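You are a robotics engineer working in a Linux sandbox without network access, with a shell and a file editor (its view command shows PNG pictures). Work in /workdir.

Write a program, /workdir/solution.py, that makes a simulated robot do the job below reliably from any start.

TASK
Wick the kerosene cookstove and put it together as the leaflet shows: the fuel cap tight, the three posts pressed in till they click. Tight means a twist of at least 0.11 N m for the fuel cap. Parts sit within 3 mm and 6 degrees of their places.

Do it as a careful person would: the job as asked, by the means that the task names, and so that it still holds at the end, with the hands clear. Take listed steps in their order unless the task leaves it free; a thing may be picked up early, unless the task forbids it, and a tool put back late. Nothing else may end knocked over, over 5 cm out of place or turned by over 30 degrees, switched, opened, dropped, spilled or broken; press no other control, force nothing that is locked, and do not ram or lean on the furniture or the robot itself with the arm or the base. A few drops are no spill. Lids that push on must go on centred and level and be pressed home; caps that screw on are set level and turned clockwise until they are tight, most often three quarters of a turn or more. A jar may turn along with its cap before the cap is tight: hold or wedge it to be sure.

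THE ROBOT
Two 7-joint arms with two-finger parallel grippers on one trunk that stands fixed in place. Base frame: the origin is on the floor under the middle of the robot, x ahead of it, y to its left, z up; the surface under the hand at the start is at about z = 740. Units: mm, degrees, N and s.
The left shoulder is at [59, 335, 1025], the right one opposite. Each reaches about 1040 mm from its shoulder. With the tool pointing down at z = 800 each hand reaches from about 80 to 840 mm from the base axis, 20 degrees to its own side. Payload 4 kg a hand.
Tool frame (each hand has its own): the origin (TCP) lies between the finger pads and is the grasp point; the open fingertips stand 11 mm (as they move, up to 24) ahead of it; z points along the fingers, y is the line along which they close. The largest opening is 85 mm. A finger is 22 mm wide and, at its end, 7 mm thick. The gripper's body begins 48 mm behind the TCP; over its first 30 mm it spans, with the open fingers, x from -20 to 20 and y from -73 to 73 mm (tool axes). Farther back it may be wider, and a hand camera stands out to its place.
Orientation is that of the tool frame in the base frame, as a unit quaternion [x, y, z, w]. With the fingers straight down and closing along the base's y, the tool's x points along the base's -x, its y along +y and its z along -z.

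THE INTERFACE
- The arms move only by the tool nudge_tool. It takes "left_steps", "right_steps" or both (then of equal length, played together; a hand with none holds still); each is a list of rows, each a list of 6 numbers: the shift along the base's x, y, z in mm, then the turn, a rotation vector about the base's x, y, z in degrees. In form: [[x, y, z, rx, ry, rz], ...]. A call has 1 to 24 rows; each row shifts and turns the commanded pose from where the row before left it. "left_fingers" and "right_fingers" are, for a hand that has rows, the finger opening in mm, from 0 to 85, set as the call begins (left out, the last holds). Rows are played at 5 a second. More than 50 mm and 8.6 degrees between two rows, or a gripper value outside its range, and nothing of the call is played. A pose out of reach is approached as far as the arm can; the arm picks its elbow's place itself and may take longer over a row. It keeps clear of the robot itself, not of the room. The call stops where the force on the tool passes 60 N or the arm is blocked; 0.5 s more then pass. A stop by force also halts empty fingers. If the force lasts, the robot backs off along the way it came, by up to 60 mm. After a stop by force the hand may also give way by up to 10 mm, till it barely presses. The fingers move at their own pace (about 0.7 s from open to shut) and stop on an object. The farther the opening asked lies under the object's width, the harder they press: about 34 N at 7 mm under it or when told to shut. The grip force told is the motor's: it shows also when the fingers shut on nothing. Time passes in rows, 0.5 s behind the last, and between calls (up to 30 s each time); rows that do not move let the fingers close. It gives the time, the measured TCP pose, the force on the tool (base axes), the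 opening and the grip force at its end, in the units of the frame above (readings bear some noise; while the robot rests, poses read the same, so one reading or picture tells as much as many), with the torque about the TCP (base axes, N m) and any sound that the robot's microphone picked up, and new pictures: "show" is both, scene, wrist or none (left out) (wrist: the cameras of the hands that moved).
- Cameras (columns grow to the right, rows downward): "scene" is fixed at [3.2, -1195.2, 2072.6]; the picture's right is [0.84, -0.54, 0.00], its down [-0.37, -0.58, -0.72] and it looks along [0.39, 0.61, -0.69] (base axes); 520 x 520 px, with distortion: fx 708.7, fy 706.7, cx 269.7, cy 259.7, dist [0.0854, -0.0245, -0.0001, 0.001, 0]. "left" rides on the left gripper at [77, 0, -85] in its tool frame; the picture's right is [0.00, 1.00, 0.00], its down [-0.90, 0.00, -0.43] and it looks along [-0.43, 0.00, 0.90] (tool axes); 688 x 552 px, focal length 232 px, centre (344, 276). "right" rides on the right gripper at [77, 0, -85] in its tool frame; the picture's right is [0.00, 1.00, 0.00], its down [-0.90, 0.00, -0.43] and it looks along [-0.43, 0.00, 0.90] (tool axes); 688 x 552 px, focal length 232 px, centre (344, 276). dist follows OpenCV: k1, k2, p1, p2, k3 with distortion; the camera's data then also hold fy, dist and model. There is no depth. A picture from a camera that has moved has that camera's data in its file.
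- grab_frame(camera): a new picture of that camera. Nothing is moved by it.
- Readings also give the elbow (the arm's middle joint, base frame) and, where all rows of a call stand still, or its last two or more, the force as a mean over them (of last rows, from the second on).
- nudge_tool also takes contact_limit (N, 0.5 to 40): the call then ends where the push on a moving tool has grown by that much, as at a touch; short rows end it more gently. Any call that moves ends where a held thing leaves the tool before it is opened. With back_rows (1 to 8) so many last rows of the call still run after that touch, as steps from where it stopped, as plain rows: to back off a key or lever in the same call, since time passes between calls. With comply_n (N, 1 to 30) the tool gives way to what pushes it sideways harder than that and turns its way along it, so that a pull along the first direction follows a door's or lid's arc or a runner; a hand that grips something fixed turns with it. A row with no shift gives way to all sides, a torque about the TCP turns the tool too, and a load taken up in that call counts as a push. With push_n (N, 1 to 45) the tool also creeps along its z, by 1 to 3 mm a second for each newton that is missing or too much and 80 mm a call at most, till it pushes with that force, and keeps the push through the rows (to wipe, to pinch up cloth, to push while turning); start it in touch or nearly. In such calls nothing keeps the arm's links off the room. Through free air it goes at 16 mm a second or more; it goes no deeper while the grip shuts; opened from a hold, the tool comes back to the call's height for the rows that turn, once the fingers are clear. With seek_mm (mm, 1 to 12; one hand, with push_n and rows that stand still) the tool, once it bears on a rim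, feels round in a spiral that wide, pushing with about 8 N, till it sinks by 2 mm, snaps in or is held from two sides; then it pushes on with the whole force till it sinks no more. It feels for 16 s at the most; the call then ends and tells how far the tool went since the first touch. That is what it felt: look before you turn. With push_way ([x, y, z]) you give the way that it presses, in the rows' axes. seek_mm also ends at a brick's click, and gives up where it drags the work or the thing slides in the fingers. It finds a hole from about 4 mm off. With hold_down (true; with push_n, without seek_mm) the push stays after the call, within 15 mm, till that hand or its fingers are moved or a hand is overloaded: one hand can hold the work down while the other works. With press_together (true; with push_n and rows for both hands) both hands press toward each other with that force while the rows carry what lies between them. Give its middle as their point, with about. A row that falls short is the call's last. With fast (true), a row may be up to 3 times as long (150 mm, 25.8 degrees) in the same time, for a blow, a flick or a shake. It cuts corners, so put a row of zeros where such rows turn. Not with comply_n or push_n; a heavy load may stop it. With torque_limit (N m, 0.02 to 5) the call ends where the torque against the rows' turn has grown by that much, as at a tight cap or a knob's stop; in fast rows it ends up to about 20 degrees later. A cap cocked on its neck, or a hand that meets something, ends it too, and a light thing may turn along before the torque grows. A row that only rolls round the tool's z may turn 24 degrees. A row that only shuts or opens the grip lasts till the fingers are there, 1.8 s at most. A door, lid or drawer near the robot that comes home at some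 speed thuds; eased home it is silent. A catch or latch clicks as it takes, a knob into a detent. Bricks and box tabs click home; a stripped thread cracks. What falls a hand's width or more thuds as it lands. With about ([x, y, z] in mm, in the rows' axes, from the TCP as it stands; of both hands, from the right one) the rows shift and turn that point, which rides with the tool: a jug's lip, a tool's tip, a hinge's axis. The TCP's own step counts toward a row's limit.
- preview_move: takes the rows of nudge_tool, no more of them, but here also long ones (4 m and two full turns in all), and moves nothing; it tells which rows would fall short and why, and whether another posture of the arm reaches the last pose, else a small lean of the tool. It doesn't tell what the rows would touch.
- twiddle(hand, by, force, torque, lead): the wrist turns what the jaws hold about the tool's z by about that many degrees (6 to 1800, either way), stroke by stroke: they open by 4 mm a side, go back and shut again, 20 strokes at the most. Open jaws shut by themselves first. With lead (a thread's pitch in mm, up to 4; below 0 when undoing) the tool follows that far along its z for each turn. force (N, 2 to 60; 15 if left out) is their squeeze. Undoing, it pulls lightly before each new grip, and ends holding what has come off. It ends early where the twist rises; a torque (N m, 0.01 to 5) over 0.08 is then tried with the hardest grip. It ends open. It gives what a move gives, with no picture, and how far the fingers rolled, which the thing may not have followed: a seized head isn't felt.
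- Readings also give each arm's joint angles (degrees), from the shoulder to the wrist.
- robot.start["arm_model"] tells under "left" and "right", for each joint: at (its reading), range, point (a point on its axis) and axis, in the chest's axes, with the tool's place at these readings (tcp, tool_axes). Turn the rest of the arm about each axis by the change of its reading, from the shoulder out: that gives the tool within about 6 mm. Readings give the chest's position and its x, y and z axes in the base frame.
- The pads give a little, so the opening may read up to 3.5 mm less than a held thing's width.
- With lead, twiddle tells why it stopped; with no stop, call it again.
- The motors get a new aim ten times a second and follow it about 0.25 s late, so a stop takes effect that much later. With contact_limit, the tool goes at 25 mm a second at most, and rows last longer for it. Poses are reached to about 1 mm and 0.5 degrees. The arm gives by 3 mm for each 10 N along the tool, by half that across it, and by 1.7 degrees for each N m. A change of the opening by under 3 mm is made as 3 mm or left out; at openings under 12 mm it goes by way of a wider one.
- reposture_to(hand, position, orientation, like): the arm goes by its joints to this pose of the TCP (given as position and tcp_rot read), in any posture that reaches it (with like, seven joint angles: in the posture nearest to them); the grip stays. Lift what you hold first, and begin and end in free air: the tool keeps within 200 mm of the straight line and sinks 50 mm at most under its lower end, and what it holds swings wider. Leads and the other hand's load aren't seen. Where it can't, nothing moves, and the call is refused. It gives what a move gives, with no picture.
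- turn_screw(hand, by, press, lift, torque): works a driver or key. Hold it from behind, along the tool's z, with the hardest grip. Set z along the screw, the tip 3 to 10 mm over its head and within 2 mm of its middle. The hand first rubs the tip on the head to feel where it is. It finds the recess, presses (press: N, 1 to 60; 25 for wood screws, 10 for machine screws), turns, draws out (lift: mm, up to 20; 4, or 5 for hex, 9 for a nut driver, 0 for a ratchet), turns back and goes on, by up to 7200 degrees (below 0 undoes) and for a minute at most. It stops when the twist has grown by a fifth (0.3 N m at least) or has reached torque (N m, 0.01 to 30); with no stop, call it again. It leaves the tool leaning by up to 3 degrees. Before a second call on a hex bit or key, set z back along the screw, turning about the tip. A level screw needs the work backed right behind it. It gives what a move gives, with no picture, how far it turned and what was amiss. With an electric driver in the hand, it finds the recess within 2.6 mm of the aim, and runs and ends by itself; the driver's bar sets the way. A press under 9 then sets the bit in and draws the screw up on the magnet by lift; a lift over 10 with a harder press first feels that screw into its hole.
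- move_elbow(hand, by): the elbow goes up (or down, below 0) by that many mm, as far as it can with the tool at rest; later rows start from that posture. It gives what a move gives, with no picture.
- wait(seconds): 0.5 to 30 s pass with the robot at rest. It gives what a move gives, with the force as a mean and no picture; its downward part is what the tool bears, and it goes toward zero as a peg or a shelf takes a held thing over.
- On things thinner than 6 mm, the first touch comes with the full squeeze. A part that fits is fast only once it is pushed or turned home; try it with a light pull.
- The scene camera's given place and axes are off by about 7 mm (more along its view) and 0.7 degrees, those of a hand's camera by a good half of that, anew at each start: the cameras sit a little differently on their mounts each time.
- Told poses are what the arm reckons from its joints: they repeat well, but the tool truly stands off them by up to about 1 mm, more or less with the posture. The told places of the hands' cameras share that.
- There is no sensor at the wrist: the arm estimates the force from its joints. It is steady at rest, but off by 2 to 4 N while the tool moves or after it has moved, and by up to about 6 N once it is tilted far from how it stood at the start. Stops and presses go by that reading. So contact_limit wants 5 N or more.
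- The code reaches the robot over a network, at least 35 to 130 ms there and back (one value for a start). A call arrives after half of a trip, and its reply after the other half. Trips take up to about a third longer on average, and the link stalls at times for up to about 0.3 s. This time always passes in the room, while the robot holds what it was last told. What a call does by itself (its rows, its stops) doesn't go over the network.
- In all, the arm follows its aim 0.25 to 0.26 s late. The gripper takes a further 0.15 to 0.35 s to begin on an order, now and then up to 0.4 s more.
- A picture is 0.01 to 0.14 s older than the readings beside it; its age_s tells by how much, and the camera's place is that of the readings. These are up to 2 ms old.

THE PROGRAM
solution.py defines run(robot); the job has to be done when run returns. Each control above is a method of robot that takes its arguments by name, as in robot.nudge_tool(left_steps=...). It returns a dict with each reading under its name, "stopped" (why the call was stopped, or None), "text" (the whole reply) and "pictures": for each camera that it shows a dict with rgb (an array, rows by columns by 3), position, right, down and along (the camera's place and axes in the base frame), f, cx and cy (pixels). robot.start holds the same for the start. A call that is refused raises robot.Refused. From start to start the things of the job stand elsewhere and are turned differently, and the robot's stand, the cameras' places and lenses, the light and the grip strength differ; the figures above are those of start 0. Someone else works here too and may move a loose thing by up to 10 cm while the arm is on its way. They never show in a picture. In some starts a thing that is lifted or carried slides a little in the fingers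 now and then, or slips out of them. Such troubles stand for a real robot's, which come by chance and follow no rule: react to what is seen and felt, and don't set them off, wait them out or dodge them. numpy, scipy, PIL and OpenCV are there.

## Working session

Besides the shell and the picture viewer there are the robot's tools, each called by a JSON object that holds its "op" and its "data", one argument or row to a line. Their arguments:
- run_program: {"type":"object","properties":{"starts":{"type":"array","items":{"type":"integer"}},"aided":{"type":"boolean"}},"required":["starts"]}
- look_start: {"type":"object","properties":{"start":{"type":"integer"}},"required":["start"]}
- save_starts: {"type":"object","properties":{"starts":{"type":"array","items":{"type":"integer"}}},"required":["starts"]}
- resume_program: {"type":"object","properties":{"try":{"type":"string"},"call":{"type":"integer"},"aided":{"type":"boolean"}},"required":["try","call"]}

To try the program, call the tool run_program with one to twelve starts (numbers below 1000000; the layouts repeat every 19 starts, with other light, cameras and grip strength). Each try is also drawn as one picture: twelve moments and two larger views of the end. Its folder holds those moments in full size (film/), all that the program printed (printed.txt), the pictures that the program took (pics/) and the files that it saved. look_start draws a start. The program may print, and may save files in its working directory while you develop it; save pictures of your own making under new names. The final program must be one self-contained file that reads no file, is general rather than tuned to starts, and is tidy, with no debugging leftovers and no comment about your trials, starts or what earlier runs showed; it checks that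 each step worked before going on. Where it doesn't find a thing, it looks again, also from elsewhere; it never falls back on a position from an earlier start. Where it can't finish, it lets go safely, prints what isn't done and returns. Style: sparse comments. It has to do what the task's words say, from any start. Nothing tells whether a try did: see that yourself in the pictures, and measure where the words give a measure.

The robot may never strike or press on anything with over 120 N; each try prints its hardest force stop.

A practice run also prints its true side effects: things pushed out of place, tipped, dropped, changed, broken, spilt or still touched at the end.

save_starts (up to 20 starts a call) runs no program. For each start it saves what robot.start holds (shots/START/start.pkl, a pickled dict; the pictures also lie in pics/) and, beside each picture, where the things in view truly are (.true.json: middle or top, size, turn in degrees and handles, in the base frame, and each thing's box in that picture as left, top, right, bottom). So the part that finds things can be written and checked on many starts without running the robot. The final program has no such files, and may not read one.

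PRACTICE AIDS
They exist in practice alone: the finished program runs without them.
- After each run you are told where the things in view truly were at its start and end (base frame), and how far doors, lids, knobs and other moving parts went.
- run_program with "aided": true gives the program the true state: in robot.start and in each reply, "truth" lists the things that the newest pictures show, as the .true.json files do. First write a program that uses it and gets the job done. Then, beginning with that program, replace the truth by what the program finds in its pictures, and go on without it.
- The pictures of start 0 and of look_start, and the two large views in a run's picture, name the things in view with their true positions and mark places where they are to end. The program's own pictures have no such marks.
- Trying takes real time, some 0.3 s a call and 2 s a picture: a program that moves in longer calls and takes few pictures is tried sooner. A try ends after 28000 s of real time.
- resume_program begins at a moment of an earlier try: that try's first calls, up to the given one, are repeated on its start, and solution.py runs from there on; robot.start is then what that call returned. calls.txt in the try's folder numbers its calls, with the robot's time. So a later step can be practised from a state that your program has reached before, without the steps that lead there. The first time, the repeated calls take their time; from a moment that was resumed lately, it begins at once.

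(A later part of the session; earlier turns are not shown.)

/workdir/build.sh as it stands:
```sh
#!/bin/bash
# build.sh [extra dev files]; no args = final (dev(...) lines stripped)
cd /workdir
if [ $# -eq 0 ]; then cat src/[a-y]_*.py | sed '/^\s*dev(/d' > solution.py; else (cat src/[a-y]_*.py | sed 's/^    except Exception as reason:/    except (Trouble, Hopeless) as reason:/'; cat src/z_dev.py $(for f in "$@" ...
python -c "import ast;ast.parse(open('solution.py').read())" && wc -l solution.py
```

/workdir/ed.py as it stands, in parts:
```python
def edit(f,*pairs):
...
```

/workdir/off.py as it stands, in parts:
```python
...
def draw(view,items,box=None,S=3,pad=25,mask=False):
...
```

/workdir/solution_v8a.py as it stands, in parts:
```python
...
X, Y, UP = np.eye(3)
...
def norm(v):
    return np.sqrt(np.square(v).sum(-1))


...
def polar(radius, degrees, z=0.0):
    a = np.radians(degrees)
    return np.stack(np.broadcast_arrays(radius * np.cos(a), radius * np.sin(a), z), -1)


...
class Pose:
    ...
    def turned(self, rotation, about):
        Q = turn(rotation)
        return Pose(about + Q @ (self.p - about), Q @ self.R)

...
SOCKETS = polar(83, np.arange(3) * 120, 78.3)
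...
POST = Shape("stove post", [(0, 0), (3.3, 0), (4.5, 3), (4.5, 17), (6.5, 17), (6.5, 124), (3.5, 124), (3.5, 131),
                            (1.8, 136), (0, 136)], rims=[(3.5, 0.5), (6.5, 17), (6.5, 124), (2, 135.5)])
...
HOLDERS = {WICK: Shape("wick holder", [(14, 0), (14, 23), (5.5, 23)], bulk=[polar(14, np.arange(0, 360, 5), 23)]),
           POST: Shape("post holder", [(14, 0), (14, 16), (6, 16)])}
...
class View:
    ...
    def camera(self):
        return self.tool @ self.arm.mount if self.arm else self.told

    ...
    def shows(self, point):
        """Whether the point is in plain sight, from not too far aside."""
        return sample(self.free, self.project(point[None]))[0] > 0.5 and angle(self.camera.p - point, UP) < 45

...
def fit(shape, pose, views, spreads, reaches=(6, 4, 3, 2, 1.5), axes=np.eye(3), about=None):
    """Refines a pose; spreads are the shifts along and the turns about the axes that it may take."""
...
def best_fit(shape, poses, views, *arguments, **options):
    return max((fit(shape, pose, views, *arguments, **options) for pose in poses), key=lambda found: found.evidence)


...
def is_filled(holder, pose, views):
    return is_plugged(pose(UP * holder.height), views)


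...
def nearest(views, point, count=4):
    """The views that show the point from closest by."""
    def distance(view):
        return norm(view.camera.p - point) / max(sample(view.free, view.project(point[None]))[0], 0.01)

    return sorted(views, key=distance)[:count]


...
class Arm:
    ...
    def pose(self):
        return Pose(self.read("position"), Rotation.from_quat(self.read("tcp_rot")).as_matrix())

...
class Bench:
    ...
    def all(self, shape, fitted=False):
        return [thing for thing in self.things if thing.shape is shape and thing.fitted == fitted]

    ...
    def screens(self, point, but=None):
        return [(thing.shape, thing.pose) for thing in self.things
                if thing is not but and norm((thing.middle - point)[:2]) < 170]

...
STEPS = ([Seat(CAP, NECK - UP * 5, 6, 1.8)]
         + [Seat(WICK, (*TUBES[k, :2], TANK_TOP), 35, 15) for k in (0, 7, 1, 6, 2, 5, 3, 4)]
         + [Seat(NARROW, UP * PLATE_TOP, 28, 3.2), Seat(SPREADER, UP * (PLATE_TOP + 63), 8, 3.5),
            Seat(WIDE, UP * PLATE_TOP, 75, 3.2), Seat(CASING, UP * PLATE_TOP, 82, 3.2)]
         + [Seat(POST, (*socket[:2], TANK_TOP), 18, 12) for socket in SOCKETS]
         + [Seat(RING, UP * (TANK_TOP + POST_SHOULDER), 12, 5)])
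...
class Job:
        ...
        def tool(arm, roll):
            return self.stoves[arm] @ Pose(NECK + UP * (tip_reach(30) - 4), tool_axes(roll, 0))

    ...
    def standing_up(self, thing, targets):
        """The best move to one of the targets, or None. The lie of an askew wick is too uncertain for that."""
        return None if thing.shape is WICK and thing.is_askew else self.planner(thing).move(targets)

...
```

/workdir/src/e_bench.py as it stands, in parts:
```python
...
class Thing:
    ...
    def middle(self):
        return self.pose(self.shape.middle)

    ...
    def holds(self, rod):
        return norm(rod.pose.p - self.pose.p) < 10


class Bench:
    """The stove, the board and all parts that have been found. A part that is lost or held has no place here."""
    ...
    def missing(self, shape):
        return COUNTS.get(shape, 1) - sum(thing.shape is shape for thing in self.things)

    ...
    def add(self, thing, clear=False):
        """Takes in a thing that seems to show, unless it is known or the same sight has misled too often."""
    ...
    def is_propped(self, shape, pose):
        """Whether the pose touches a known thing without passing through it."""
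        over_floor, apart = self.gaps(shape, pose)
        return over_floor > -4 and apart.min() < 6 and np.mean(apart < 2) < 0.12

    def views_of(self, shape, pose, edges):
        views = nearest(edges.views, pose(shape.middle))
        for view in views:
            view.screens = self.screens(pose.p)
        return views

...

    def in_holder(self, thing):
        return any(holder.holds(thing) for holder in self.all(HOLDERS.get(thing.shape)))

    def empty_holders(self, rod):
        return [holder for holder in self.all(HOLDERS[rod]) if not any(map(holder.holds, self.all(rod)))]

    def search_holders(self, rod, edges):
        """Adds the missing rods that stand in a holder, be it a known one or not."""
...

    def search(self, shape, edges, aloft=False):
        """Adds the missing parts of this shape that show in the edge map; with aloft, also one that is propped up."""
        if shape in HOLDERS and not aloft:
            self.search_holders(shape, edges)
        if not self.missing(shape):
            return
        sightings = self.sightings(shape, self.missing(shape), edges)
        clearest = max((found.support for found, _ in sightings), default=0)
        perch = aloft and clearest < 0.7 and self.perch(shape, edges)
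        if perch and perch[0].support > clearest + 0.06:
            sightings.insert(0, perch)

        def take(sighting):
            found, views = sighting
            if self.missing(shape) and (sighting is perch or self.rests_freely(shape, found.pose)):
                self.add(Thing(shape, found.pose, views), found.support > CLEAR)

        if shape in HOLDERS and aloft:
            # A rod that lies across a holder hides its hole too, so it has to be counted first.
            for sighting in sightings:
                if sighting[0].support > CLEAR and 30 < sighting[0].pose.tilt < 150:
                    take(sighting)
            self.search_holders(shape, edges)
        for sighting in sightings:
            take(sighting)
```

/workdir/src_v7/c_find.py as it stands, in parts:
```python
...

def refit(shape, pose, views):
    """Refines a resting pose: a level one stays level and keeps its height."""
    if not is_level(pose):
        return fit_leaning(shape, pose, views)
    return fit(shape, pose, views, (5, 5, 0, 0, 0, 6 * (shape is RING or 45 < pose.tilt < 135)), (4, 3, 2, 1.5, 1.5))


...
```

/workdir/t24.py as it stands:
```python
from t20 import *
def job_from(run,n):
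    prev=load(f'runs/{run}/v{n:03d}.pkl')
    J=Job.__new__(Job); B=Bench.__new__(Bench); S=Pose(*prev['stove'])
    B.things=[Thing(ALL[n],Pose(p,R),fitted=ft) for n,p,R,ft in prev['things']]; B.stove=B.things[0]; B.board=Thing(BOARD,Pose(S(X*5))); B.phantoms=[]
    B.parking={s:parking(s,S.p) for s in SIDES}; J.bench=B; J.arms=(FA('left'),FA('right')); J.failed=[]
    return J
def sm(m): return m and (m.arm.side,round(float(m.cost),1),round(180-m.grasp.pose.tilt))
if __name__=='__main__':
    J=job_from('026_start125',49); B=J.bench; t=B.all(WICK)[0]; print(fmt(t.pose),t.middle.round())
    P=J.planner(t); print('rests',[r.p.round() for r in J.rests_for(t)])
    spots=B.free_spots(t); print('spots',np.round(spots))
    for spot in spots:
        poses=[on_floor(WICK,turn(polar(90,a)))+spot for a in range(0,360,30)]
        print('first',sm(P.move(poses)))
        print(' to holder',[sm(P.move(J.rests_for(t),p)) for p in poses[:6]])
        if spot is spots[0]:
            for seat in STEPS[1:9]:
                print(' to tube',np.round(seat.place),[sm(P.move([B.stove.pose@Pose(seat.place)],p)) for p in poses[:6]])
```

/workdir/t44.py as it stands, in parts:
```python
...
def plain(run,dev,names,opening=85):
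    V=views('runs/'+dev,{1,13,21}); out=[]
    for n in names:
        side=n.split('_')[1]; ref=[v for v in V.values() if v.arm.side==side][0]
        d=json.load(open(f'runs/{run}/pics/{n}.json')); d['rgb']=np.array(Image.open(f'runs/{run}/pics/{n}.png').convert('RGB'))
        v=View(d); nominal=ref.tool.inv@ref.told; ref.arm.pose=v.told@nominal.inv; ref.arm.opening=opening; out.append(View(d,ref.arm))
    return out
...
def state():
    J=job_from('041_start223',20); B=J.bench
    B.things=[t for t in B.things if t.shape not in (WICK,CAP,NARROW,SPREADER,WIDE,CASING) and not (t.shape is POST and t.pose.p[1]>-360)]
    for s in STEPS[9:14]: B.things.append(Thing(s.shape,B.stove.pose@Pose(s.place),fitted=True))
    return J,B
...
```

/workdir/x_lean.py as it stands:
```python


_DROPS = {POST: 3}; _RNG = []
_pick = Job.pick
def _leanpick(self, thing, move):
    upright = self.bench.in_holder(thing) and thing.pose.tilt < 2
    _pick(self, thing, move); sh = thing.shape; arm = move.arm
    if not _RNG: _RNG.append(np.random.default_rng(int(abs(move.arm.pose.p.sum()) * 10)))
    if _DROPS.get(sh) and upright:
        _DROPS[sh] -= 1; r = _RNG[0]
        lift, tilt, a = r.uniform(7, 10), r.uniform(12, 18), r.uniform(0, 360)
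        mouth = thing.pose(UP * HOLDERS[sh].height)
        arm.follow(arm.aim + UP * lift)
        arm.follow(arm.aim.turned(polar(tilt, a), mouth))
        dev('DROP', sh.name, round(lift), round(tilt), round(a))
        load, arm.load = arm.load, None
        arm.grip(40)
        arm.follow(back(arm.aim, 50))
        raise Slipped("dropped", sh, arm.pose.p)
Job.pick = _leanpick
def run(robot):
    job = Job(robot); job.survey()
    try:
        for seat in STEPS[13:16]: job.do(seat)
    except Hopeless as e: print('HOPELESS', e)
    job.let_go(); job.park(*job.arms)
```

```bash
cd /workdir && cat > t45.py <<'EOF'
from t44 import *
def stance(rod, holder, views):
    mouth = holder.pose(UP * holder.shape.height)
    starts = [(holder.pose + UP * (holder.shape.height - 9)).turned(polar(tilt, a), mouth) for tilt in (10, 16, 23, 31) for a in range(0, 360, 20)]
    fits=[fit(rod,s,views,(1,1,3,6,6,0),(6,4,3,2,1.5),about=mouth) for s in starts]
    up=fit(rod,holder.pose,views,(1,1,0,0,0,0),(3,2,1.5))
    return up,sorted(fits,key=lambda f:-f.support)
if __name__=='__main__':
  J,B=state(); ims=[]
  for names in (['475_right','477_right','479_right','481_right'],['500_right','502_right','504_right','506_right'],['526_right','528_right','530_right','532_right'],['485_right'],['566_right'],['574_right']):
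    V=plain('040_start223','041_start223',names,85 if len(names)>1 else 30)
    for h in B.all(HOLDERS[POST]):
        vs=[v for v in nearest(V,h.middle,3) if v.shows(h.middle)]
        if vs and is_filled(h.shape,h.pose,vs):
            vs=nearest(V,h.middle+UP*60)
            for v in vs: v.screens=B.screens(h.middle)
            t0=time.time(); up,fits=stance(POST,h,vs)
            print(names[0],h.pose.p.round(),'up',round(up.support,2),[(round(f.support,2),round(f.pose.tilt),f.pose(POST.middle).round().tolist()) for f in fits[:3]],round(time.time()-t0,1))
            if abs(h.pose.p[1]+330)<5: ims.append(draw(vs[0],[(POST,fits[0].pose)],S=-330))
  cat(ims,'v/a.png',3)
EOF
python t45.py
```

```text
475_right [ 565. -390.  752.] up 0.56 [(np.float64(0.22), 6, [567.0, -395.0, 826.0]), (np.float64(0.22), 31, [584.0, -366.0, 819.0]), (np.float64(0.2), 7, [563.0, -396.0, 826.0])] 1.8
475_right [ 564. -329.  752.] up 0.14 [(np.float64(0.56), 20, [585.0, -333.0, 826.0]), (np.float64(0.33), 17, [581.0, -334.0, 820.0]), (np.float64(0.25), 17, [580.0, -337.0, 825.0])] 1.8
500_right [ 565. -390.  752.] up 0.53 [(np.float64(0.21), 31, [585.0, -366.0, 818.0]), (np.float64(0.2), 6, [567.0, -395.0, 825.0]), (np.float64(0.2), 9, [574.0, -390.0, 825.0])] 1.8
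500_right [ 564. -329.  752.] up 0.12 [(np.float64(0.53), 20, [585.0, -333.0, 826.0]), (np.float64(0.34), 17, [582.0, -334.0, 822.0]), (np.float64(0.25), 16, [579.0, -336.0, 826.0])] 1.7
526_right [ 565. -390.  752.] up 0.55 [(np.float64(0.27), 7, [571.0, -386.0, 825.0]), (np.float64(0.27), 7, [571.0, -386.0, 825.0]), (np.float64(0.26), 6, [564.0, -396.0, 826.0])] 1.7
526_right [ 564. -329.  752.] up 0.13 [(np.float64(0.42), 20, [585.0, -333.0, 823.0]), (np.float64(0.28), 30, [565.0, -359.0, 821.0]), (np.float64(0.27), 22, [585.0, -339.0, 824.0])] 1.7
485_right [ 565. -390.  752.] up 0.48 [(np.float64(0.18), 8, [562.0, -398.0, 826.0]), (np.float64(0.17), 11, [558.0, -398.0, 826.0]), (np.float64(0.16), 9, [573.0, -385.0, 826.0])] 0.5
485_right [ 564. -329.  752.] up 0.06 [(np.float64(0.34), 16, [581.0, -334.0, 824.0]), (np.float64(0.3), 22, [586.0, -333.0, 823.0]), (np.float64(0.25), 9, [574.0, -334.0, 825.0])] 0.5
566_right [ 565. -390.  752.] up 0.58 [(np.float64(0.2), 30, [583.0, -366.0, 819.0]), (np.float64(0.19), 16, [565.0, -373.0, 825.0]), (np.float64(0.18), 11, [556.0, -384.0, 826.0])] 0.5
566_right [ 564. -329.  752.] up 0.12 [(np.float64(0.38), 15, [579.0, -335.0, 824.0]), (np.float64(0.34), 23, [587.0, -333.0, 823.0]), (np.float64(0.28), 12, [575.0, -337.0, 824.0])] 0.5
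574_right [ 564. -329.  752.] up 0.13 [(np.float64(0.46), 23, [583.0, -316.0, 823.0]), (np.float64(0.44), 31, [584.0, -353.0, 818.0]), (np.float64(0.43), 23, [584.0, -341.0, 822.0])] 0.5
```

```bash
cd /workdir && cp -r src src_v8a && python - <<'EOF'
from ed import edit
edit('src/e_bench.py',
('''        return norm(rod.pose.p - self.pose.p) < 10
''','''        return norm((rod.pose.p - self.pose.p) * (1, 1, 0.5)) < 10
'''),
('''    def in_holder(self, thing):
        return any(holder.holds(thing) for holder in self.all(HOLDERS.get(thing.shape)))
''','''    def in_holder(self, thing):
        return not thing.is_askew and any(holder.holds(thing) for holder in self.all(HOLDERS.get(thing.shape)))
'''),
('''    def search(self, shape, edges, aloft=False):''','''    def search_mouths(self, edges):
        """Adds the missing posts that lean with the foot caught in a holder or a socket."""
        mouths = [holder.pose(UP * holder.shape.height) for holder in self.empty_holders(POST)]
        for mouth in (*mouths, *self.stove.pose(SOCKETS)):
            views = self.views_of(POST, Pose(mouth), edges)
            if self.missing(POST) and views[0].shows(mouth):
                found = fit_caught(POST, mouth, views)
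                dev('mouth', mouth.round(), f'{found.support:.2f}/{found.count}', round(found.pose.tilt), found.pose(POST.middle).round())
                if found.support > 0.38 and found.pose.tilt > 5 and self.is_propped(POST, found.pose):
                    self.add(Thing(POST, found.pose, views))

    def search(self, shape, edges, aloft=False):'''),
('''                    take(sighting)
            self.search_holders(shape, edges)
''','''                    take(sighting)
            if shape is POST:
                self.search_mouths(edges)
            self.search_holders(shape, edges)
'''))
edit('src/c_find.py',
('''def refit(shape, pose, views):''','''def fit_caught(rod, mouth, views):
    """The best fit of a rod whose foot is caught in the hole at mouth."""
    starts = [Pose(mouth - UP * 8).turned(polar(tilt, a), mouth)
              for tilt in (0, 8, 14, 20, 26, 33) for a in np.linspace(0, 360, tilt + 1)]
    return best_fit(rod, starts, views, (1, 1, 3, 6, 6, 0), about=mouth)


def refit(shape, pose, views):'''))
EOF
cat > t46.py <<'EOF'
from t44 import *
import off
def dev(*a,**k):
    if a[0] in('mouth',): print('  ',*a)
Bench.search_mouths.__globals__['dev']=dev
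for names in (['475_right','477_right','479_right','481_right'],['500_right','502_right','504_right','506_right'],['526_right','528_right','530_right','532_right'],['547_right','549_right','551_right'],['537_left','539_left','541_left']):
    J,B=state(); V=plain('040_start223','041_start223',names); m=np.mean([v.tool.p for v in V],0); old=list(B.things)
    class E: views=V
    t0=time.time(); B.search_mouths(E); print(names[0],round(time.time()-t0))
    for t in [t for t in B.things if t not in old]:
        print(t.middle.round(),t.pose.tilt,sm(J.standing_up(t,[B.stove.pose@Pose(STEPS[14].place)])),B.in_holder(t),len(B.empty_holders(POST)))
        for n in ('485_right','566_right'):
            v=plain('040_start223','041_start223',[n],30)[0]; v.screens=B.screens(t.middle,but=t)
            f=refit(POST,t.pose,[v]+t.views); f=fit(POST,f.pose,[v],(2,2,0,0,0,0),(5,3,2,1.5),v.camera.R); print('   again',round(f.support,2),f.pose(POST.middle).round(1))
EOF
python t46.py
```

```text
Traceback (most recent call last):
  File "<stdin>", line 2, in <module>
  File "/workdir/ed.py", line 2, in edit
    f='/workdir/src/'+f; s=open(f).read()
                           ~~~~^^^
FileNotFoundError: [Errno 2] No such file or directory: '/workdir/src/src/e_bench.py'
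Traceback (most recent call last):
  File "/workdir/t46.py", line 5, in <module>
    Bench.search_mouths.__globals__['dev']=dev
    ^^^^^^^^^^^^^^^^^^^
AttributeError: type object 'Bench' has no attribute 'search_mouths'. Did you mean: 'search_holders'?
```

```bash
cd /workdir && python - <<'EOF'
from ed import edit
edit('e_bench.py',
('''        return norm(rod.pose.p - self.pose.p) < 10
''','''        return norm((rod.pose.p - self.pose.p) * (1, 1, 0.5)) < 10
'''),
('''    def in_holder(self, thing):
        return any(holder.holds(thing) for holder in self.all(HOLDERS.get(thing.shape)))
''','''    def in_holder(self, thing):
        return not thing.is_askew and any(holder.holds(thing) for holder in self.all(HOLDERS.get(thing.shape)))
'''),
('''    def search(self, shape, edges, aloft=False):''','''    def search_mouths(self, edges):
        """Adds the missing posts that lean with the foot caught in a holder or a socket."""
        mouths = [holder.pose(UP * holder.shape.height) for holder in self.empty_holders(POST)]
        for mouth in (*mouths, *self.stove.pose(SOCKETS)):
            views = self.views_of(POST, Pose(mouth), edges)
            if self.missing(POST) and views[0].shows(mouth):
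                found = fit_caught(POST, mouth, views)
                dev('mouth', mouth.round(), f'{found.support:.2f}/{found.count}', round(found.pose.tilt), found.pose(POST.middle).round())
                if found.support > 0.38 and found.pose.tilt > 5 and self.is_propped(POST, found.pose):
                    self.add(Thing(POST, found.pose, views))

    def search(self, shape, edges, aloft=False):'''),
('''                    take(sighting)
            self.search_holders(shape, edges)
''','''                    take(sighting)
            if shape is POST:
                self.search_mouths(edges)
            self.search_holders(shape, edges)
'''))
edit('c_find.py',
('''def refit(shape, pose, views):''','''def fit_caught(rod, mouth, views):
    """The best fit of a rod whose foot is caught in the hole at mouth."""
    starts = [Pose(mouth - UP * 8).turned(polar(tilt, a), mouth)
              for tilt in (0, 8, 14, 20, 26, 33) for a in np.linspace(0, 360, tilt + 1)]
    return best_fit(rod, starts, views, (1, 1, 3, 6, 6, 0), about=mouth)


def refit(shape, pose, views):'''))
EOF
python t46.py
```

```text
   mouth [ 564. -270.  768.] 0.25/263 21 [ 578. -287.  822.]
   mouth [ 564. -329.  768.] 0.56/269 20 [ 585. -333.  826.]
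475_right 5
[ 585. -333.  826.] 19.882827502238385 ('right', 0.4, 15) False 1
   again 0.51 [ 585.1 -333.2  826.4]
   again 0.49 [ 586.  -332.4  826.5]
   mouth [ 564. -270.  768.] 0.24/264 20 [ 564. -290.  823.]
   mouth [ 564. -329.  768.] 0.54/271 20 [ 585. -333.  826.]
500_right 5
[ 585. -333.  826.] 19.886353908359453 ('right', 0.4, 15) False 1
   again 0.51 [ 585.1 -333.2  826.8]
   again 0.5 [ 585.8 -332.6  827.1]
   mouth [ 564. -270.  768.] 0.29/264 34 [ 583. -298.  815.]
   mouth [ 564. -329.  768.] 0.37/252 20 [ 585. -334.  823.]
   mouth [ 758. -109.  830.] 0.45/105 7 [ 757. -116.  890.]
   mouth [633. -37. 830.] 0.32/46 33 [666. -31. 879.]
   mouth [ 633. -181.  830.] 0.26/200 24 [ 633. -156.  887.]
526_right 16
   mouth [ 564. -329.  768.] 0.50/95 21 [ 586. -334.  822.]
547_right 2
[ 586. -334.  822.] 20.7392380017729 ('right', 0.4, 15) False 1
   again 0.33 [ 584.5 -333.7  820.3]
   again 0.32 [ 584.6 -332.4  819.6]
   mouth [ 564. -270.  768.] 0.28/208 33 [ 582. -298.  822.]
   mouth [ 564. -329.  768.] 0.57/200 19 [ 584. -332.  825.]
537_left 4
[ 584. -332.  825.] 19.12098323893938 ('right', 0.4, 15) False 1
   again 0.44 [ 585.6 -332.7  824.7]
   again 0.39 [ 584.8 -333.1  824.6]
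```

```bash
cd /workdir && python - <<'EOF'
from ed import edit
edit('e_bench.py',
('''        mouths = [holder.pose(UP * holder.shape.height) for holder in self.empty_holders(POST)]
        for mouth in (*mouths, *self.stove.pose(SOCKETS)):
            views = self.views_of(POST, Pose(mouth), edges)
            if self.missing(POST) and views[0].shows(mouth):
''','''        mouths = [holder.pose(UP * holder.shape.height) for holder in self.all(HOLDERS[POST])]
        for mouth in (*mouths, *self.stove.pose(SOCKETS)):
            views = self.views_of(POST, Pose(mouth), edges)
            taken = any(thing.shape is POST and norm(thing.pose.p - mouth) < 22 for thing in self.things)
            if self.missing(POST) and not taken and views[0].shows(mouth):
'''))
EOF
sed -i 's/r.uniform(7, 10), r.uniform(12, 18)/r.uniform(10, 11.5), r.uniform(20, 24)/' x_lean.py && ./build.sh x_lean.py
```

```text
1892 solution.py
```

{"op": "run_program", "data": {
  "starts": [223,3],
  "aided": true
}}

```text
start 223: the program ran to its end; ended at 1120 s after 593 calls; force stops 0; side effects: none; picture: runs/042_start223/film.png
truly, at the start (base frame, mm): cotton wick middle [595.0, 55.0, 781.0], turned -90.0 degrees; cotton wick middle [595.0, 103.0, 781.0], turned -90.0 degrees; cotton wick middle [595.0, 151.0, 781.0], turned -90.0 degrees; cotton wick middle [595.0, 199.0, 781.0], turned -90.0 degrees; cotton wick middle [547.0, 55.0, 781.0], turned -90.0 degrees; cotton wick middle [547.0, 103.0, 781.0], turned -90.0 degrees; cotton wick middle [547.0, 151.0, 781.0], turned -90.0 degrees; cotton wick middle [547.0, 199.0, 781.0], turned -90.0 degrees; narrow flame sleeve middle [691.0, -507.0, 787.0], turned -176.0 degrees; flame spreader middle [580.0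, -484.0, 764.0], turned -109.0 degrees; wide flame sleeve middle [805.0, -521.0, 789.0], turned 21.0 degrees; burner casing middle [778.0, -305.0, 799.0], turned -90.0 degrees; pot ring middle [769.0, 234.0, 764.0], turned 9.0 degrees; fuel cap middle [733.0, -411.0, 761.0], turned 100.0 degrees; stove post middle [565.0, -270.0, 820.0], turned -90.0 degrees; stove post middle [565.0, -330.0, 820.0], turned -90.0 degrees
truly, at the end (base frame, mm): cotton wick middle [594.0, 55.0, 781.0], turned -90.0 degrees; cotton wick middle [594.0, 103.0, 781.0], turned -90.0 degrees; cotton wick middle [594.0, 151.0, 781.0], turned -90.0 degrees; cotton wick middle [595.0, 199.0, 781.0], turned -90.0 degrees; cotton wick middle [546.0, 55.0, 781.0], turned -90.0 degrees; cotton wick middle [546.0, 103.0, 781.0], turned -90.0 degrees; cotton wick middle [546.0, 151.0, 781.0], turned -90.0 degrees; cotton wick middle [547.0, 199.0, 781.0], turned -90.0 degrees; narrow flame sleeve middle [688.0, -507.0, 787.0], turned -176.0 degrees; flame spreader middle [577.0, -484.0, 764.0], turned -109.0 degrees; wide flame sleeve middle [805.0, -522.0, 789.0], turned 22.0 degrees; burner casing middle [776.0, -306.0, 799.0], turned -90.0 degrees; pot ring middle [769.0, 233.0, 764.0], turned 9.0 degrees; fuel cap middle [731.0, -411.0, 761.0], turned 99.0 degrees; stove post middle [632.0, -182.0, 881.0], turned 42.0 degrees; stove post middle [756.0, -111.0, 881.0], turned -84.0 degrees
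dropped; trying again
the fingers missed the stove post; trying again
the fingers missed the stove post; trying again
the stove post is not where it was; trying again
dropped; trying again
dropped; trying again
the stove post is not where it was; trying again
the stove post slipped out of the hand; trying again
the stove post is not where it was; trying again
the fingers missed the stove post; trying again
the stove post is out of reach; trying again
the stove post is out of reach; trying again
the stove post does not go in; trying again

start 3: the program ran to its end; ended at 454 s after 234 calls; force stops 0; side effects: none; picture: runs/042_start3/film.png
truly, at the start (base frame, mm): cotton wick middle [545.0, 55.0, 781.0], turned -90.0 degrees; cotton wick middle [545.0, 103.0, 781.0], turned -90.0 degrees; cotton wick middle [545.0, 151.0, 781.0], turned -90.0 degrees; cotton wick middle [545.0, 199.0, 781.0], turned -90.0 degrees; cotton wick middle [497.0, 55.0, 781.0], turned -90.0 degrees; cotton wick middle [497.0, 103.0, 781.0], turned -90.0 degrees; cotton wick middle [497.0, 151.0, 781.0], turned -90.0 degrees; cotton wick middle [497.0, 199.0, 781.0], turned -90.0 degrees; narrow flame sleeve middle [482.0, -464.0, 787.0], turned 114.0 degrees; flame spreader middle [571.0, -401.0, 764.0], turned -180.0 degrees; wide flame sleeve middle [774.0, -443.0, 793.0], turned -101.0 degrees; burner casing middle [728.0, -305.0, 799.0], turned -90.0 degrees; pot ring middle [685.0, 150.0, 764.0], turned -90.0 degrees; fuel cap middle [545.0, -556.0, 749.0], turned 100.0 degrees; stove post middle [515.0, -270.0, 820.0], turned -90.0 degrees; stove post middle [515.0, -330.0, 820.0], turned -90.0 degrees
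truly, at the end (base frame, mm): cotton wick middle [545.0, 55.0, 781.0], turned -90.0 degrees; cotton wick middle [545.0, 103.0, 781.0], turned -90.0 degrees; cotton wick middle [545.0, 151.0, 781.0], turned -90.0 degrees; cotton wick middle [545.0, 199.0, 781.0], turned -90.0 degrees; cotton wick middle [497.0, 55.0, 781.0], turned -90.0 degrees; cotton wick middle [497.0, 103.0, 781.0], turned -90.0 degrees; cotton wick middle [497.0, 151.0, 781.0], turned -90.0 degrees; cotton wick middle [497.0, 199.0, 781.0], turned -90.0 degrees; narrow flame sleeve middle [482.0, -464.0, 787.0], turned 114.0 degrees; flame spreader middle [571.0, -401.0, 764.0], turned -180.0 degrees; wide flame sleeve middle [774.0, -443.0, 793.0], turned -101.0 degrees; burner casing middle [728.0, -305.0, 799.0], turned -90.0 degrees; pot ring middle [685.0, 150.0, 764.0], turned -90.0 degrees; fuel cap middle [545.0, -556.0, 749.0], turned 100.0 degrees; stove post middle [708.0, -110.0, 881.0], turned -70.0 degrees; stove post middle [584.0, -38.0, 881.0], turned -109.0 degrees
dropped; trying again
the fingers missed the stove post; trying again
dropped; trying again
the fingers missed the stove post; trying again
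dropped; trying again
the fingers missed the stove post; trying again
```

```bash
cd /workdir && for s in 3 223; do echo == $s; grep -E '^##|^view' runs/042_start$s/log.txt | sed -n '/DROP/,$p' | grep -v -E '^## (stove|load)' | awk '/^view/{v=$2;next}{print v, $0}' | cut -c1-190 | head -90; done
```

```text
== 3
 ## DROP stove post 11 20 104
24 ## search stove post [0.3  0.26 0.26 0.26 0.21 0.1  0.1  0.09]
24 ## perch stove post []
24 ## mouth [ 515. -270.  768.] 0.36/262 21 [ 536. -264.  822.]
24 ## mouth [ 708. -110.  830.] 0.32/203 33 [ 697. -141.  879.]
24 ## mouth [584. -38. 830.] 0.28/232 26 [572. -15. 883.]
24 ## mouth [ 584. -182.  830.] 0.27/263 8 [ 577. -182.  887.]
24 ## plan stove post ('right', 0.8, 28) [ 515.4 -269.9  752. ] ax[0. 0. 1.] yaw0.0
25 ## again post in its holder 0.32 [1.  1.1 0. ] err[-19.6  -3.8  -6. ] tilt 0.0/20
29 ## search stove post [0.28 0.28 0.28 0.27 0.11 0.06 0.06]
29 ## perch stove post []
29 ## mouth [ 515. -270.  768.] 0.51/271 21 [ 537. -265.  826.]
29 ## plan stove post ('right', 1.0, 15) [ 515.4 -330.7  752. ] ax[0. 0. 1.] yaw0.0
30 ## again post in its holder 0.31 [0.2 1.1 0. ] err[0.6 0.4 0. ] tilt 0.0/0
30 ## DROP stove post 11 20 310
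34 ## search stove post [0.35 0.35 0.34 0.32 0.29 0.24 0.23]
34 ## perch stove post []
34 ## mouth [ 515. -331.  768.] 0.37/262 19 [ 500. -343.  827.]
34 ## mouth [ 708. -110.  830.] 0.32/60 34 [ 740. -119.  880.]
34 ## mouth [584. -38. 830.] 0.29/108 34 [599.  -8. 881.]
34 ## mouth [ 584. -182.  830.] 0.28/192 29 [ 613. -175.  886.]
34 ## plan stove post ('right', 1.5, 28) [ 515.4 -330.7  752. ] ax[0. 0. 1.] yaw0.0
35 ## again post in its holder 0.18 [-0.5  1.3  0. ] err[13.9 12.6 -5. ] tilt 0.0/17
39 ## search stove post [0.42 0.26 0.24 0.21 0.17 0.1  0.07 0.07]
39 ## perch stove post []
39 ## mouth [ 515. -331.  768.] 0.53/268 19 [ 501. -345.  824.]
39 ## plan stove post ('right', 1.6, 15) [ 515.2 -391.   752. ] ax[0. 0. 1.] yaw0.0
40 ## again post in its holder 0.42 [0.7 0.7 0. ] err[ 14.9 -46.3  -5. ] tilt 0.0/19
40 ## DROP stove post 11 20 49
44 ## search stove post [0.3  0.3  0.26 0.21 0.16 0.14 0.14 0.11]
44 ## perch stove post []
44 ## mouth [ 515. -391.  768.] 0.35/264 21 [ 530. -406.  824.]
44 ## mouth [ 708. -110.  830.] 0.35/104 32 [723. -82. 882.]
44 ## mouth [ 584. -182.  830.] 0.31/223 7 [ 584. -174.  893.]
44 ## plan stove post ('right', 1.8, 40) [ 515.2 -391.   752. ] ax[0. 0. 1.] yaw0.0
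45 ## again post in its holder 0.16 [-0.5 -0.   0. ] err[ 13.7 -47.   -5. ] tilt 0.0/19
49 ## search stove post [0.36 0.28 0.17 0.17 0.17 0.16 0.12 0.1 ]
49 ## perch stove post []
49 ## mouth [ 515. -391.  768.] 0.60/263 20 [ 530. -406.  826.]
49 ## plan stove post ('right', 1.6, 40) [ 513.5 -270.4  762.2] ax[0.342 0.082 0.936] yaw-0.6
50 ## again stove post 0.32 [ 0.9 -1.  -0.3] err[ 0.2 -0.7  0.8] tilt 20.2/21
51 ## lower stove post [0. 0. 0.] [ 0.6 -0.1  1.8]
51 ## plan stove post ('right', 0.5, 0) [ 517.2 -329.1  759.8] ax[-0.235 -0.233  0.944] yaw-1.1
52 ## again stove post 0.52 [ 0.  -0.5  0.2] err[ 0.3 -1.1 -0.7] tilt 19.1/19
53 ## lower stove post [0. 0. 0.] [0.1 0.4 2.6]
53 ## plan stove post ('right', 0.0, 0) [ 514.  -388.4  762.6] ax[ 0.237 -0.253  0.938] yaw1.4
54 ## again stove post 0.39 [-0.7 -0.2  0.5] err[-178.4 -295.8  -54.2] tilt 20.4/0
55 ## lower stove post [0. 0. 0.] [ 0.3 -0.1  3. ]
== 223
 ## DROP stove post 11 22 119
24 ## search stove post [0.3  0.29 0.28 0.28 0.27 0.19 0.18 0.08]
24 ## perch stove post []
24 ## mouth [ 565. -269.  768.] 0.34/264 24 [ 587. -259.  823.]
24 ## mouth [ 758. -109.  830.] 0.29/199 33 [ 791. -105.  881.]
24 ## mouth [634. -38. 830.] 0.26/251 14 [633. -23. 889.]
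24 ## mouth [ 634. -181.  830.] 0.27/280 34 [ 638. -148.  880.]
24 ## plan stove post ('right', 0.9, 15) [ 565.  -269.3  752. ] ax[0. 0. 1.] yaw0.0
25 ## again post in its holder 0.18 [ 1.2 -1.4  0. ] err[-19.8 -12.8  -5. ] tilt 0.0/22
29 ## search stove post [0.3  0.3  0.3  0.29 0.28 0.17 0.07]
29 ## perch stove post []
29 ## mouth [ 565. -269.  768.] 0.35/264 19 [ 583. -259.  825.]
29 ## mouth [ 758. -109.  830.] 0.34/162 33 [ 732. -129.  881.]
29 ## mouth [634. -38. 830.] 0.26/219 8 [625. -36. 887.]
29 ## mouth [ 634. -181.  830.] 0.26/281 24 [ 639. -157.  889.]
29 ## plan stove post ('right', 1.4, 28) [ 565.  -269.3  752. ] ax[0. 0. 1.] yaw0.0
30 ## again post in its holder 0.21 [-0.6  0.1  0. ] err[-21.6 -11.2  -5. ] tilt 0.0/22
34 ## search stove post [0.31 0.28 0.28 0.27 0.26 0.19 0.08]
34 ## perch stove post []
34 ## mouth [ 565. -269.  768.] 0.36/265 19 [ 583. -259.  824.]
34 ## mouth [ 758. -109.  830.] 0.34/161 33 [ 732. -130.  881.]
34 ## mouth [634. -38. 830.] 0.25/224 34 [602. -26. 879.]
34 ## mouth [ 634. -181.  830.] 0.25/233 32 [ 666. -176.  882.]
38 ## search stove post [0.27 0.26 0.22 0.2  0.16 0.16 0.11 0.08]
38 ## perch stove post []
38 ## mouth [ 758. -109.  830.] 0.45/91 33 [743. -80. 879.]
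38 ## plan stove post ('right', 1.3, 40) [ 758.9 -113.4  821.7] ax[-0.229  0.49   0.841] yaw4.0
39 ## again stove post 0.27 [ 0.4 -0.2  0.3] err[158.4 177.9  54.2] tilt 32.6/22
43 ## search stove post [0.34 0.33 0.18 0.16]
43 ## perch stove post [(np.float64(0.49), 91, [-90, -4, 87], 161)]
43 ## mouth [ 565. -269.  768.] 0.41/109 27 [ 584. -250.  822.]
43 ## plan stove post ('right', 2.0, 15) [ 565.3 -329.6  752. ] ax[0. 0. 1.] yaw0.0
44 ## again post in its holder 0.36 [0.1 0.2 0. ] err[0.4 0.6 0. ] tilt 0.0/0
44 ## DROP stove post 11 23 137
48 ## search stove post [0.31 0.29 0.29 0.28 0.27 0.27 0.09 0.09]
48 ## perch stove post []
48 ## mouth [ 565. -330.  768.] 0.43/224 24 [ 582. -311.  821.]
48 ## plan stove post ('right', 2.1, 28) [ 565.5 -389.7  752. ] ax[0. 0. 1.] yaw0.0
49 ## again post in its holder 0.34 [0.6 0.2 0. ] err[-14.9 -78.5  -5. ] tilt 0.0/23
49 ## DROP stove post 11 23 302
53 ## search stove post [0.34 0.31 0.27 0.26 0.23 0.17 0.13 0.05]
53 ## perch stove post []
53 ## mouth [ 566. -390.  768.] 0.40/263 20 [ 548. -401.  820.]
53 ## plan stove post ('right', 1.5, 40) [ 562.8 -272.4  761.8] ax[0.308 0.33  0.892] yaw-3.1
54 ## again stove post 0.19 [-0.  -1.   1.2] err[-0.3  6.2 -1.5] tilt 27.0/24
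58 ## search stove post [0.29 0.28 0.27 0.26 0.19 0.16 0.1  0.09]
58 ## perch stove post []
58 ## mouth [ 565. -269.  768.] 0.59/262 23 [ 585. -257.  825.]
58 ## plan stove post ('left', 1.9, 40) [ 561.5 -271.   762.9] ax[0.339 0.21  0.917] yaw-2.0
59 ## again stove post 0.54 [-1.1 -0.1  0.5] err[-0.5  0.2  0.8] tilt 23.6/24
63 ## search stove post [0.63 0.63 0.63 0.45 0.23 0.19 0.09 0.06]
63 ## perch stove post [(np.float64(0.65), 278, [-30, -149, 8], 89), (np.float64(0.63), 279, [-30, -149, 11], 91), (np.float64(0.62), 276, [-30, -149, 12], 90), (np.float64(0.56), 241, [-41,
63 ## mouth [ 565. -269.  768.] 0.26/239 1 [ 565. -269.  829.]
63 ## mouth [ 758. -109.  830.] 0.29/195 24 [ 784. -108.  886.]
63 ## mouth [634. -38. 830.] 0.25/224 19 [632. -17. 888.]
63 ## mouth [ 634. -181.  830.] 0.27/261 14 [ 619. -184.  890.]
63 ## plan stove post None [ 577.5 -261.   758.5] ax[1.    0.028 0.   ] yaw-88.4
63 ## plan stove post ('right', 2.2, 45) [ 563.3 -332.   759.2] ax[0.27  0.307 0.913] yaw-2.6
64 ## again stove post 0.19 [-0.7  2.4  2.6] err[1.4 1.1 0.4] tilt 22.9/24
68 ## search stove post [0.39 0.25 0.25 0.21 0.07]
68 ## perch stove post []
68 ## mouth [ 565. -330.  768.] 0.30/264 25 [ 580. -310.  822.]
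68 ## mouth [ 758. -109.  830.] 0.30/192 26 [ 780. -124.  883.]
68 ## mouth [634. -38. 830.] 0.26/185 30 [615. -13. 882.]
68 ## mouth [ 634. -181.  830.] 0.26/280 33 [ 665. -170.  881.]
68 ## plan stove post ('right', 2.3, 15) [ 565.3 -329.6  752. ] ax[0. 0. 1.] yaw0.0
69 ## again post in its holder 0.20 [-2.4 -0.9  0. ] err[-16.1 -19.5  -4. ] tilt 0.0/24
73 ## search stove post [0.3  0.09 0.08 0.06]
73 ## perch stove post []
73 ## mouth [ 565. -330.  768.] 0.49/264 24 [ 579. -310.  825.]
73 ## plan stove post None [ 577.5 -261.   758.5] ax[1.    0.028 0.   ] yaw-88.4
73 ## plan stove post ('right', 2.2, 40) [ 561.9 -331.7  763. ] ax[0.258 0.312 0.914] yaw-2.7
74 ## again stove post 0.54 [-1.3 -0.3  1.1] err[-0.5  0.4  2.1] tilt 24.2/24
75 ## lower stove post [0. 0. 0.] [ 0.6  0.2 19. ]
75 ## lower stove post [2. 0. 0.] [-0.8 -1.2  2.9]
75 ## plan stove post None [ 577.5 -261.   758.5] ax[1.    0.028 0.   ] yaw-88.4
75 ## plan stove post ('right', 1.2, 0) [ 567.4 -387.9  756.4] ax[-0.285 -0.187  0.94 ] yaw-1.5
76 ## again stove post 0.47 [-0.2 -0.9  1.2] err[ -97.5 -141.6   62.6] tilt 19.7/90
77 ## lower stove post [0. 0. 0.] [ 0.3 -0.6 -1.6]
77 ## plan stove post None [ 577.5 -261.   758.5] ax[1.    0.028 0.   ] yaw-88.4
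81 ## search stove post [0.55 0.55 0.55 0.42 0.26 0.11 0.1  0.09]
81 ## perch stove post [(np.float64(0.56), 271, [-29, -149, 8], 90), (np.float64(0.54), 270, [-30, -150, 11], 92), (np.float64(0.5), 277, [-30, -151, 14], 93)]
81 ## mouth [ 566. -390.  768.] 0.29/261 8 [ 560. -384.  830.]
81 ## mouth [ 565. -269.  768.] 0.27/265 13 [ 569. -281.  827.]
81 ## mouth [ 565. -330.  768.] 0.27/262 21 [ 558. -350.  821.]
81 ## mouth [ 634. -181.  830.] 0.30/228 17 [ 633. -164.  891.]
81 ## plan stove post None [ 578.  -259.3  758.5] ax[1.    0.021 0.   ] yaw91.2
85 ## search stove post [0.53 0.53 0.53 0.39 0.18 0.09 0.08 0.06]
85 ## perch stove post [(np.float64(0.53), 271, [-29, -149, 6], 90), (np.float64(0.51), 274, [-30, -150, 12], 93)]
85 ## mouth [ 566. -390.  768.] 0.30/262 7 [ 559. -385.  828.]
```

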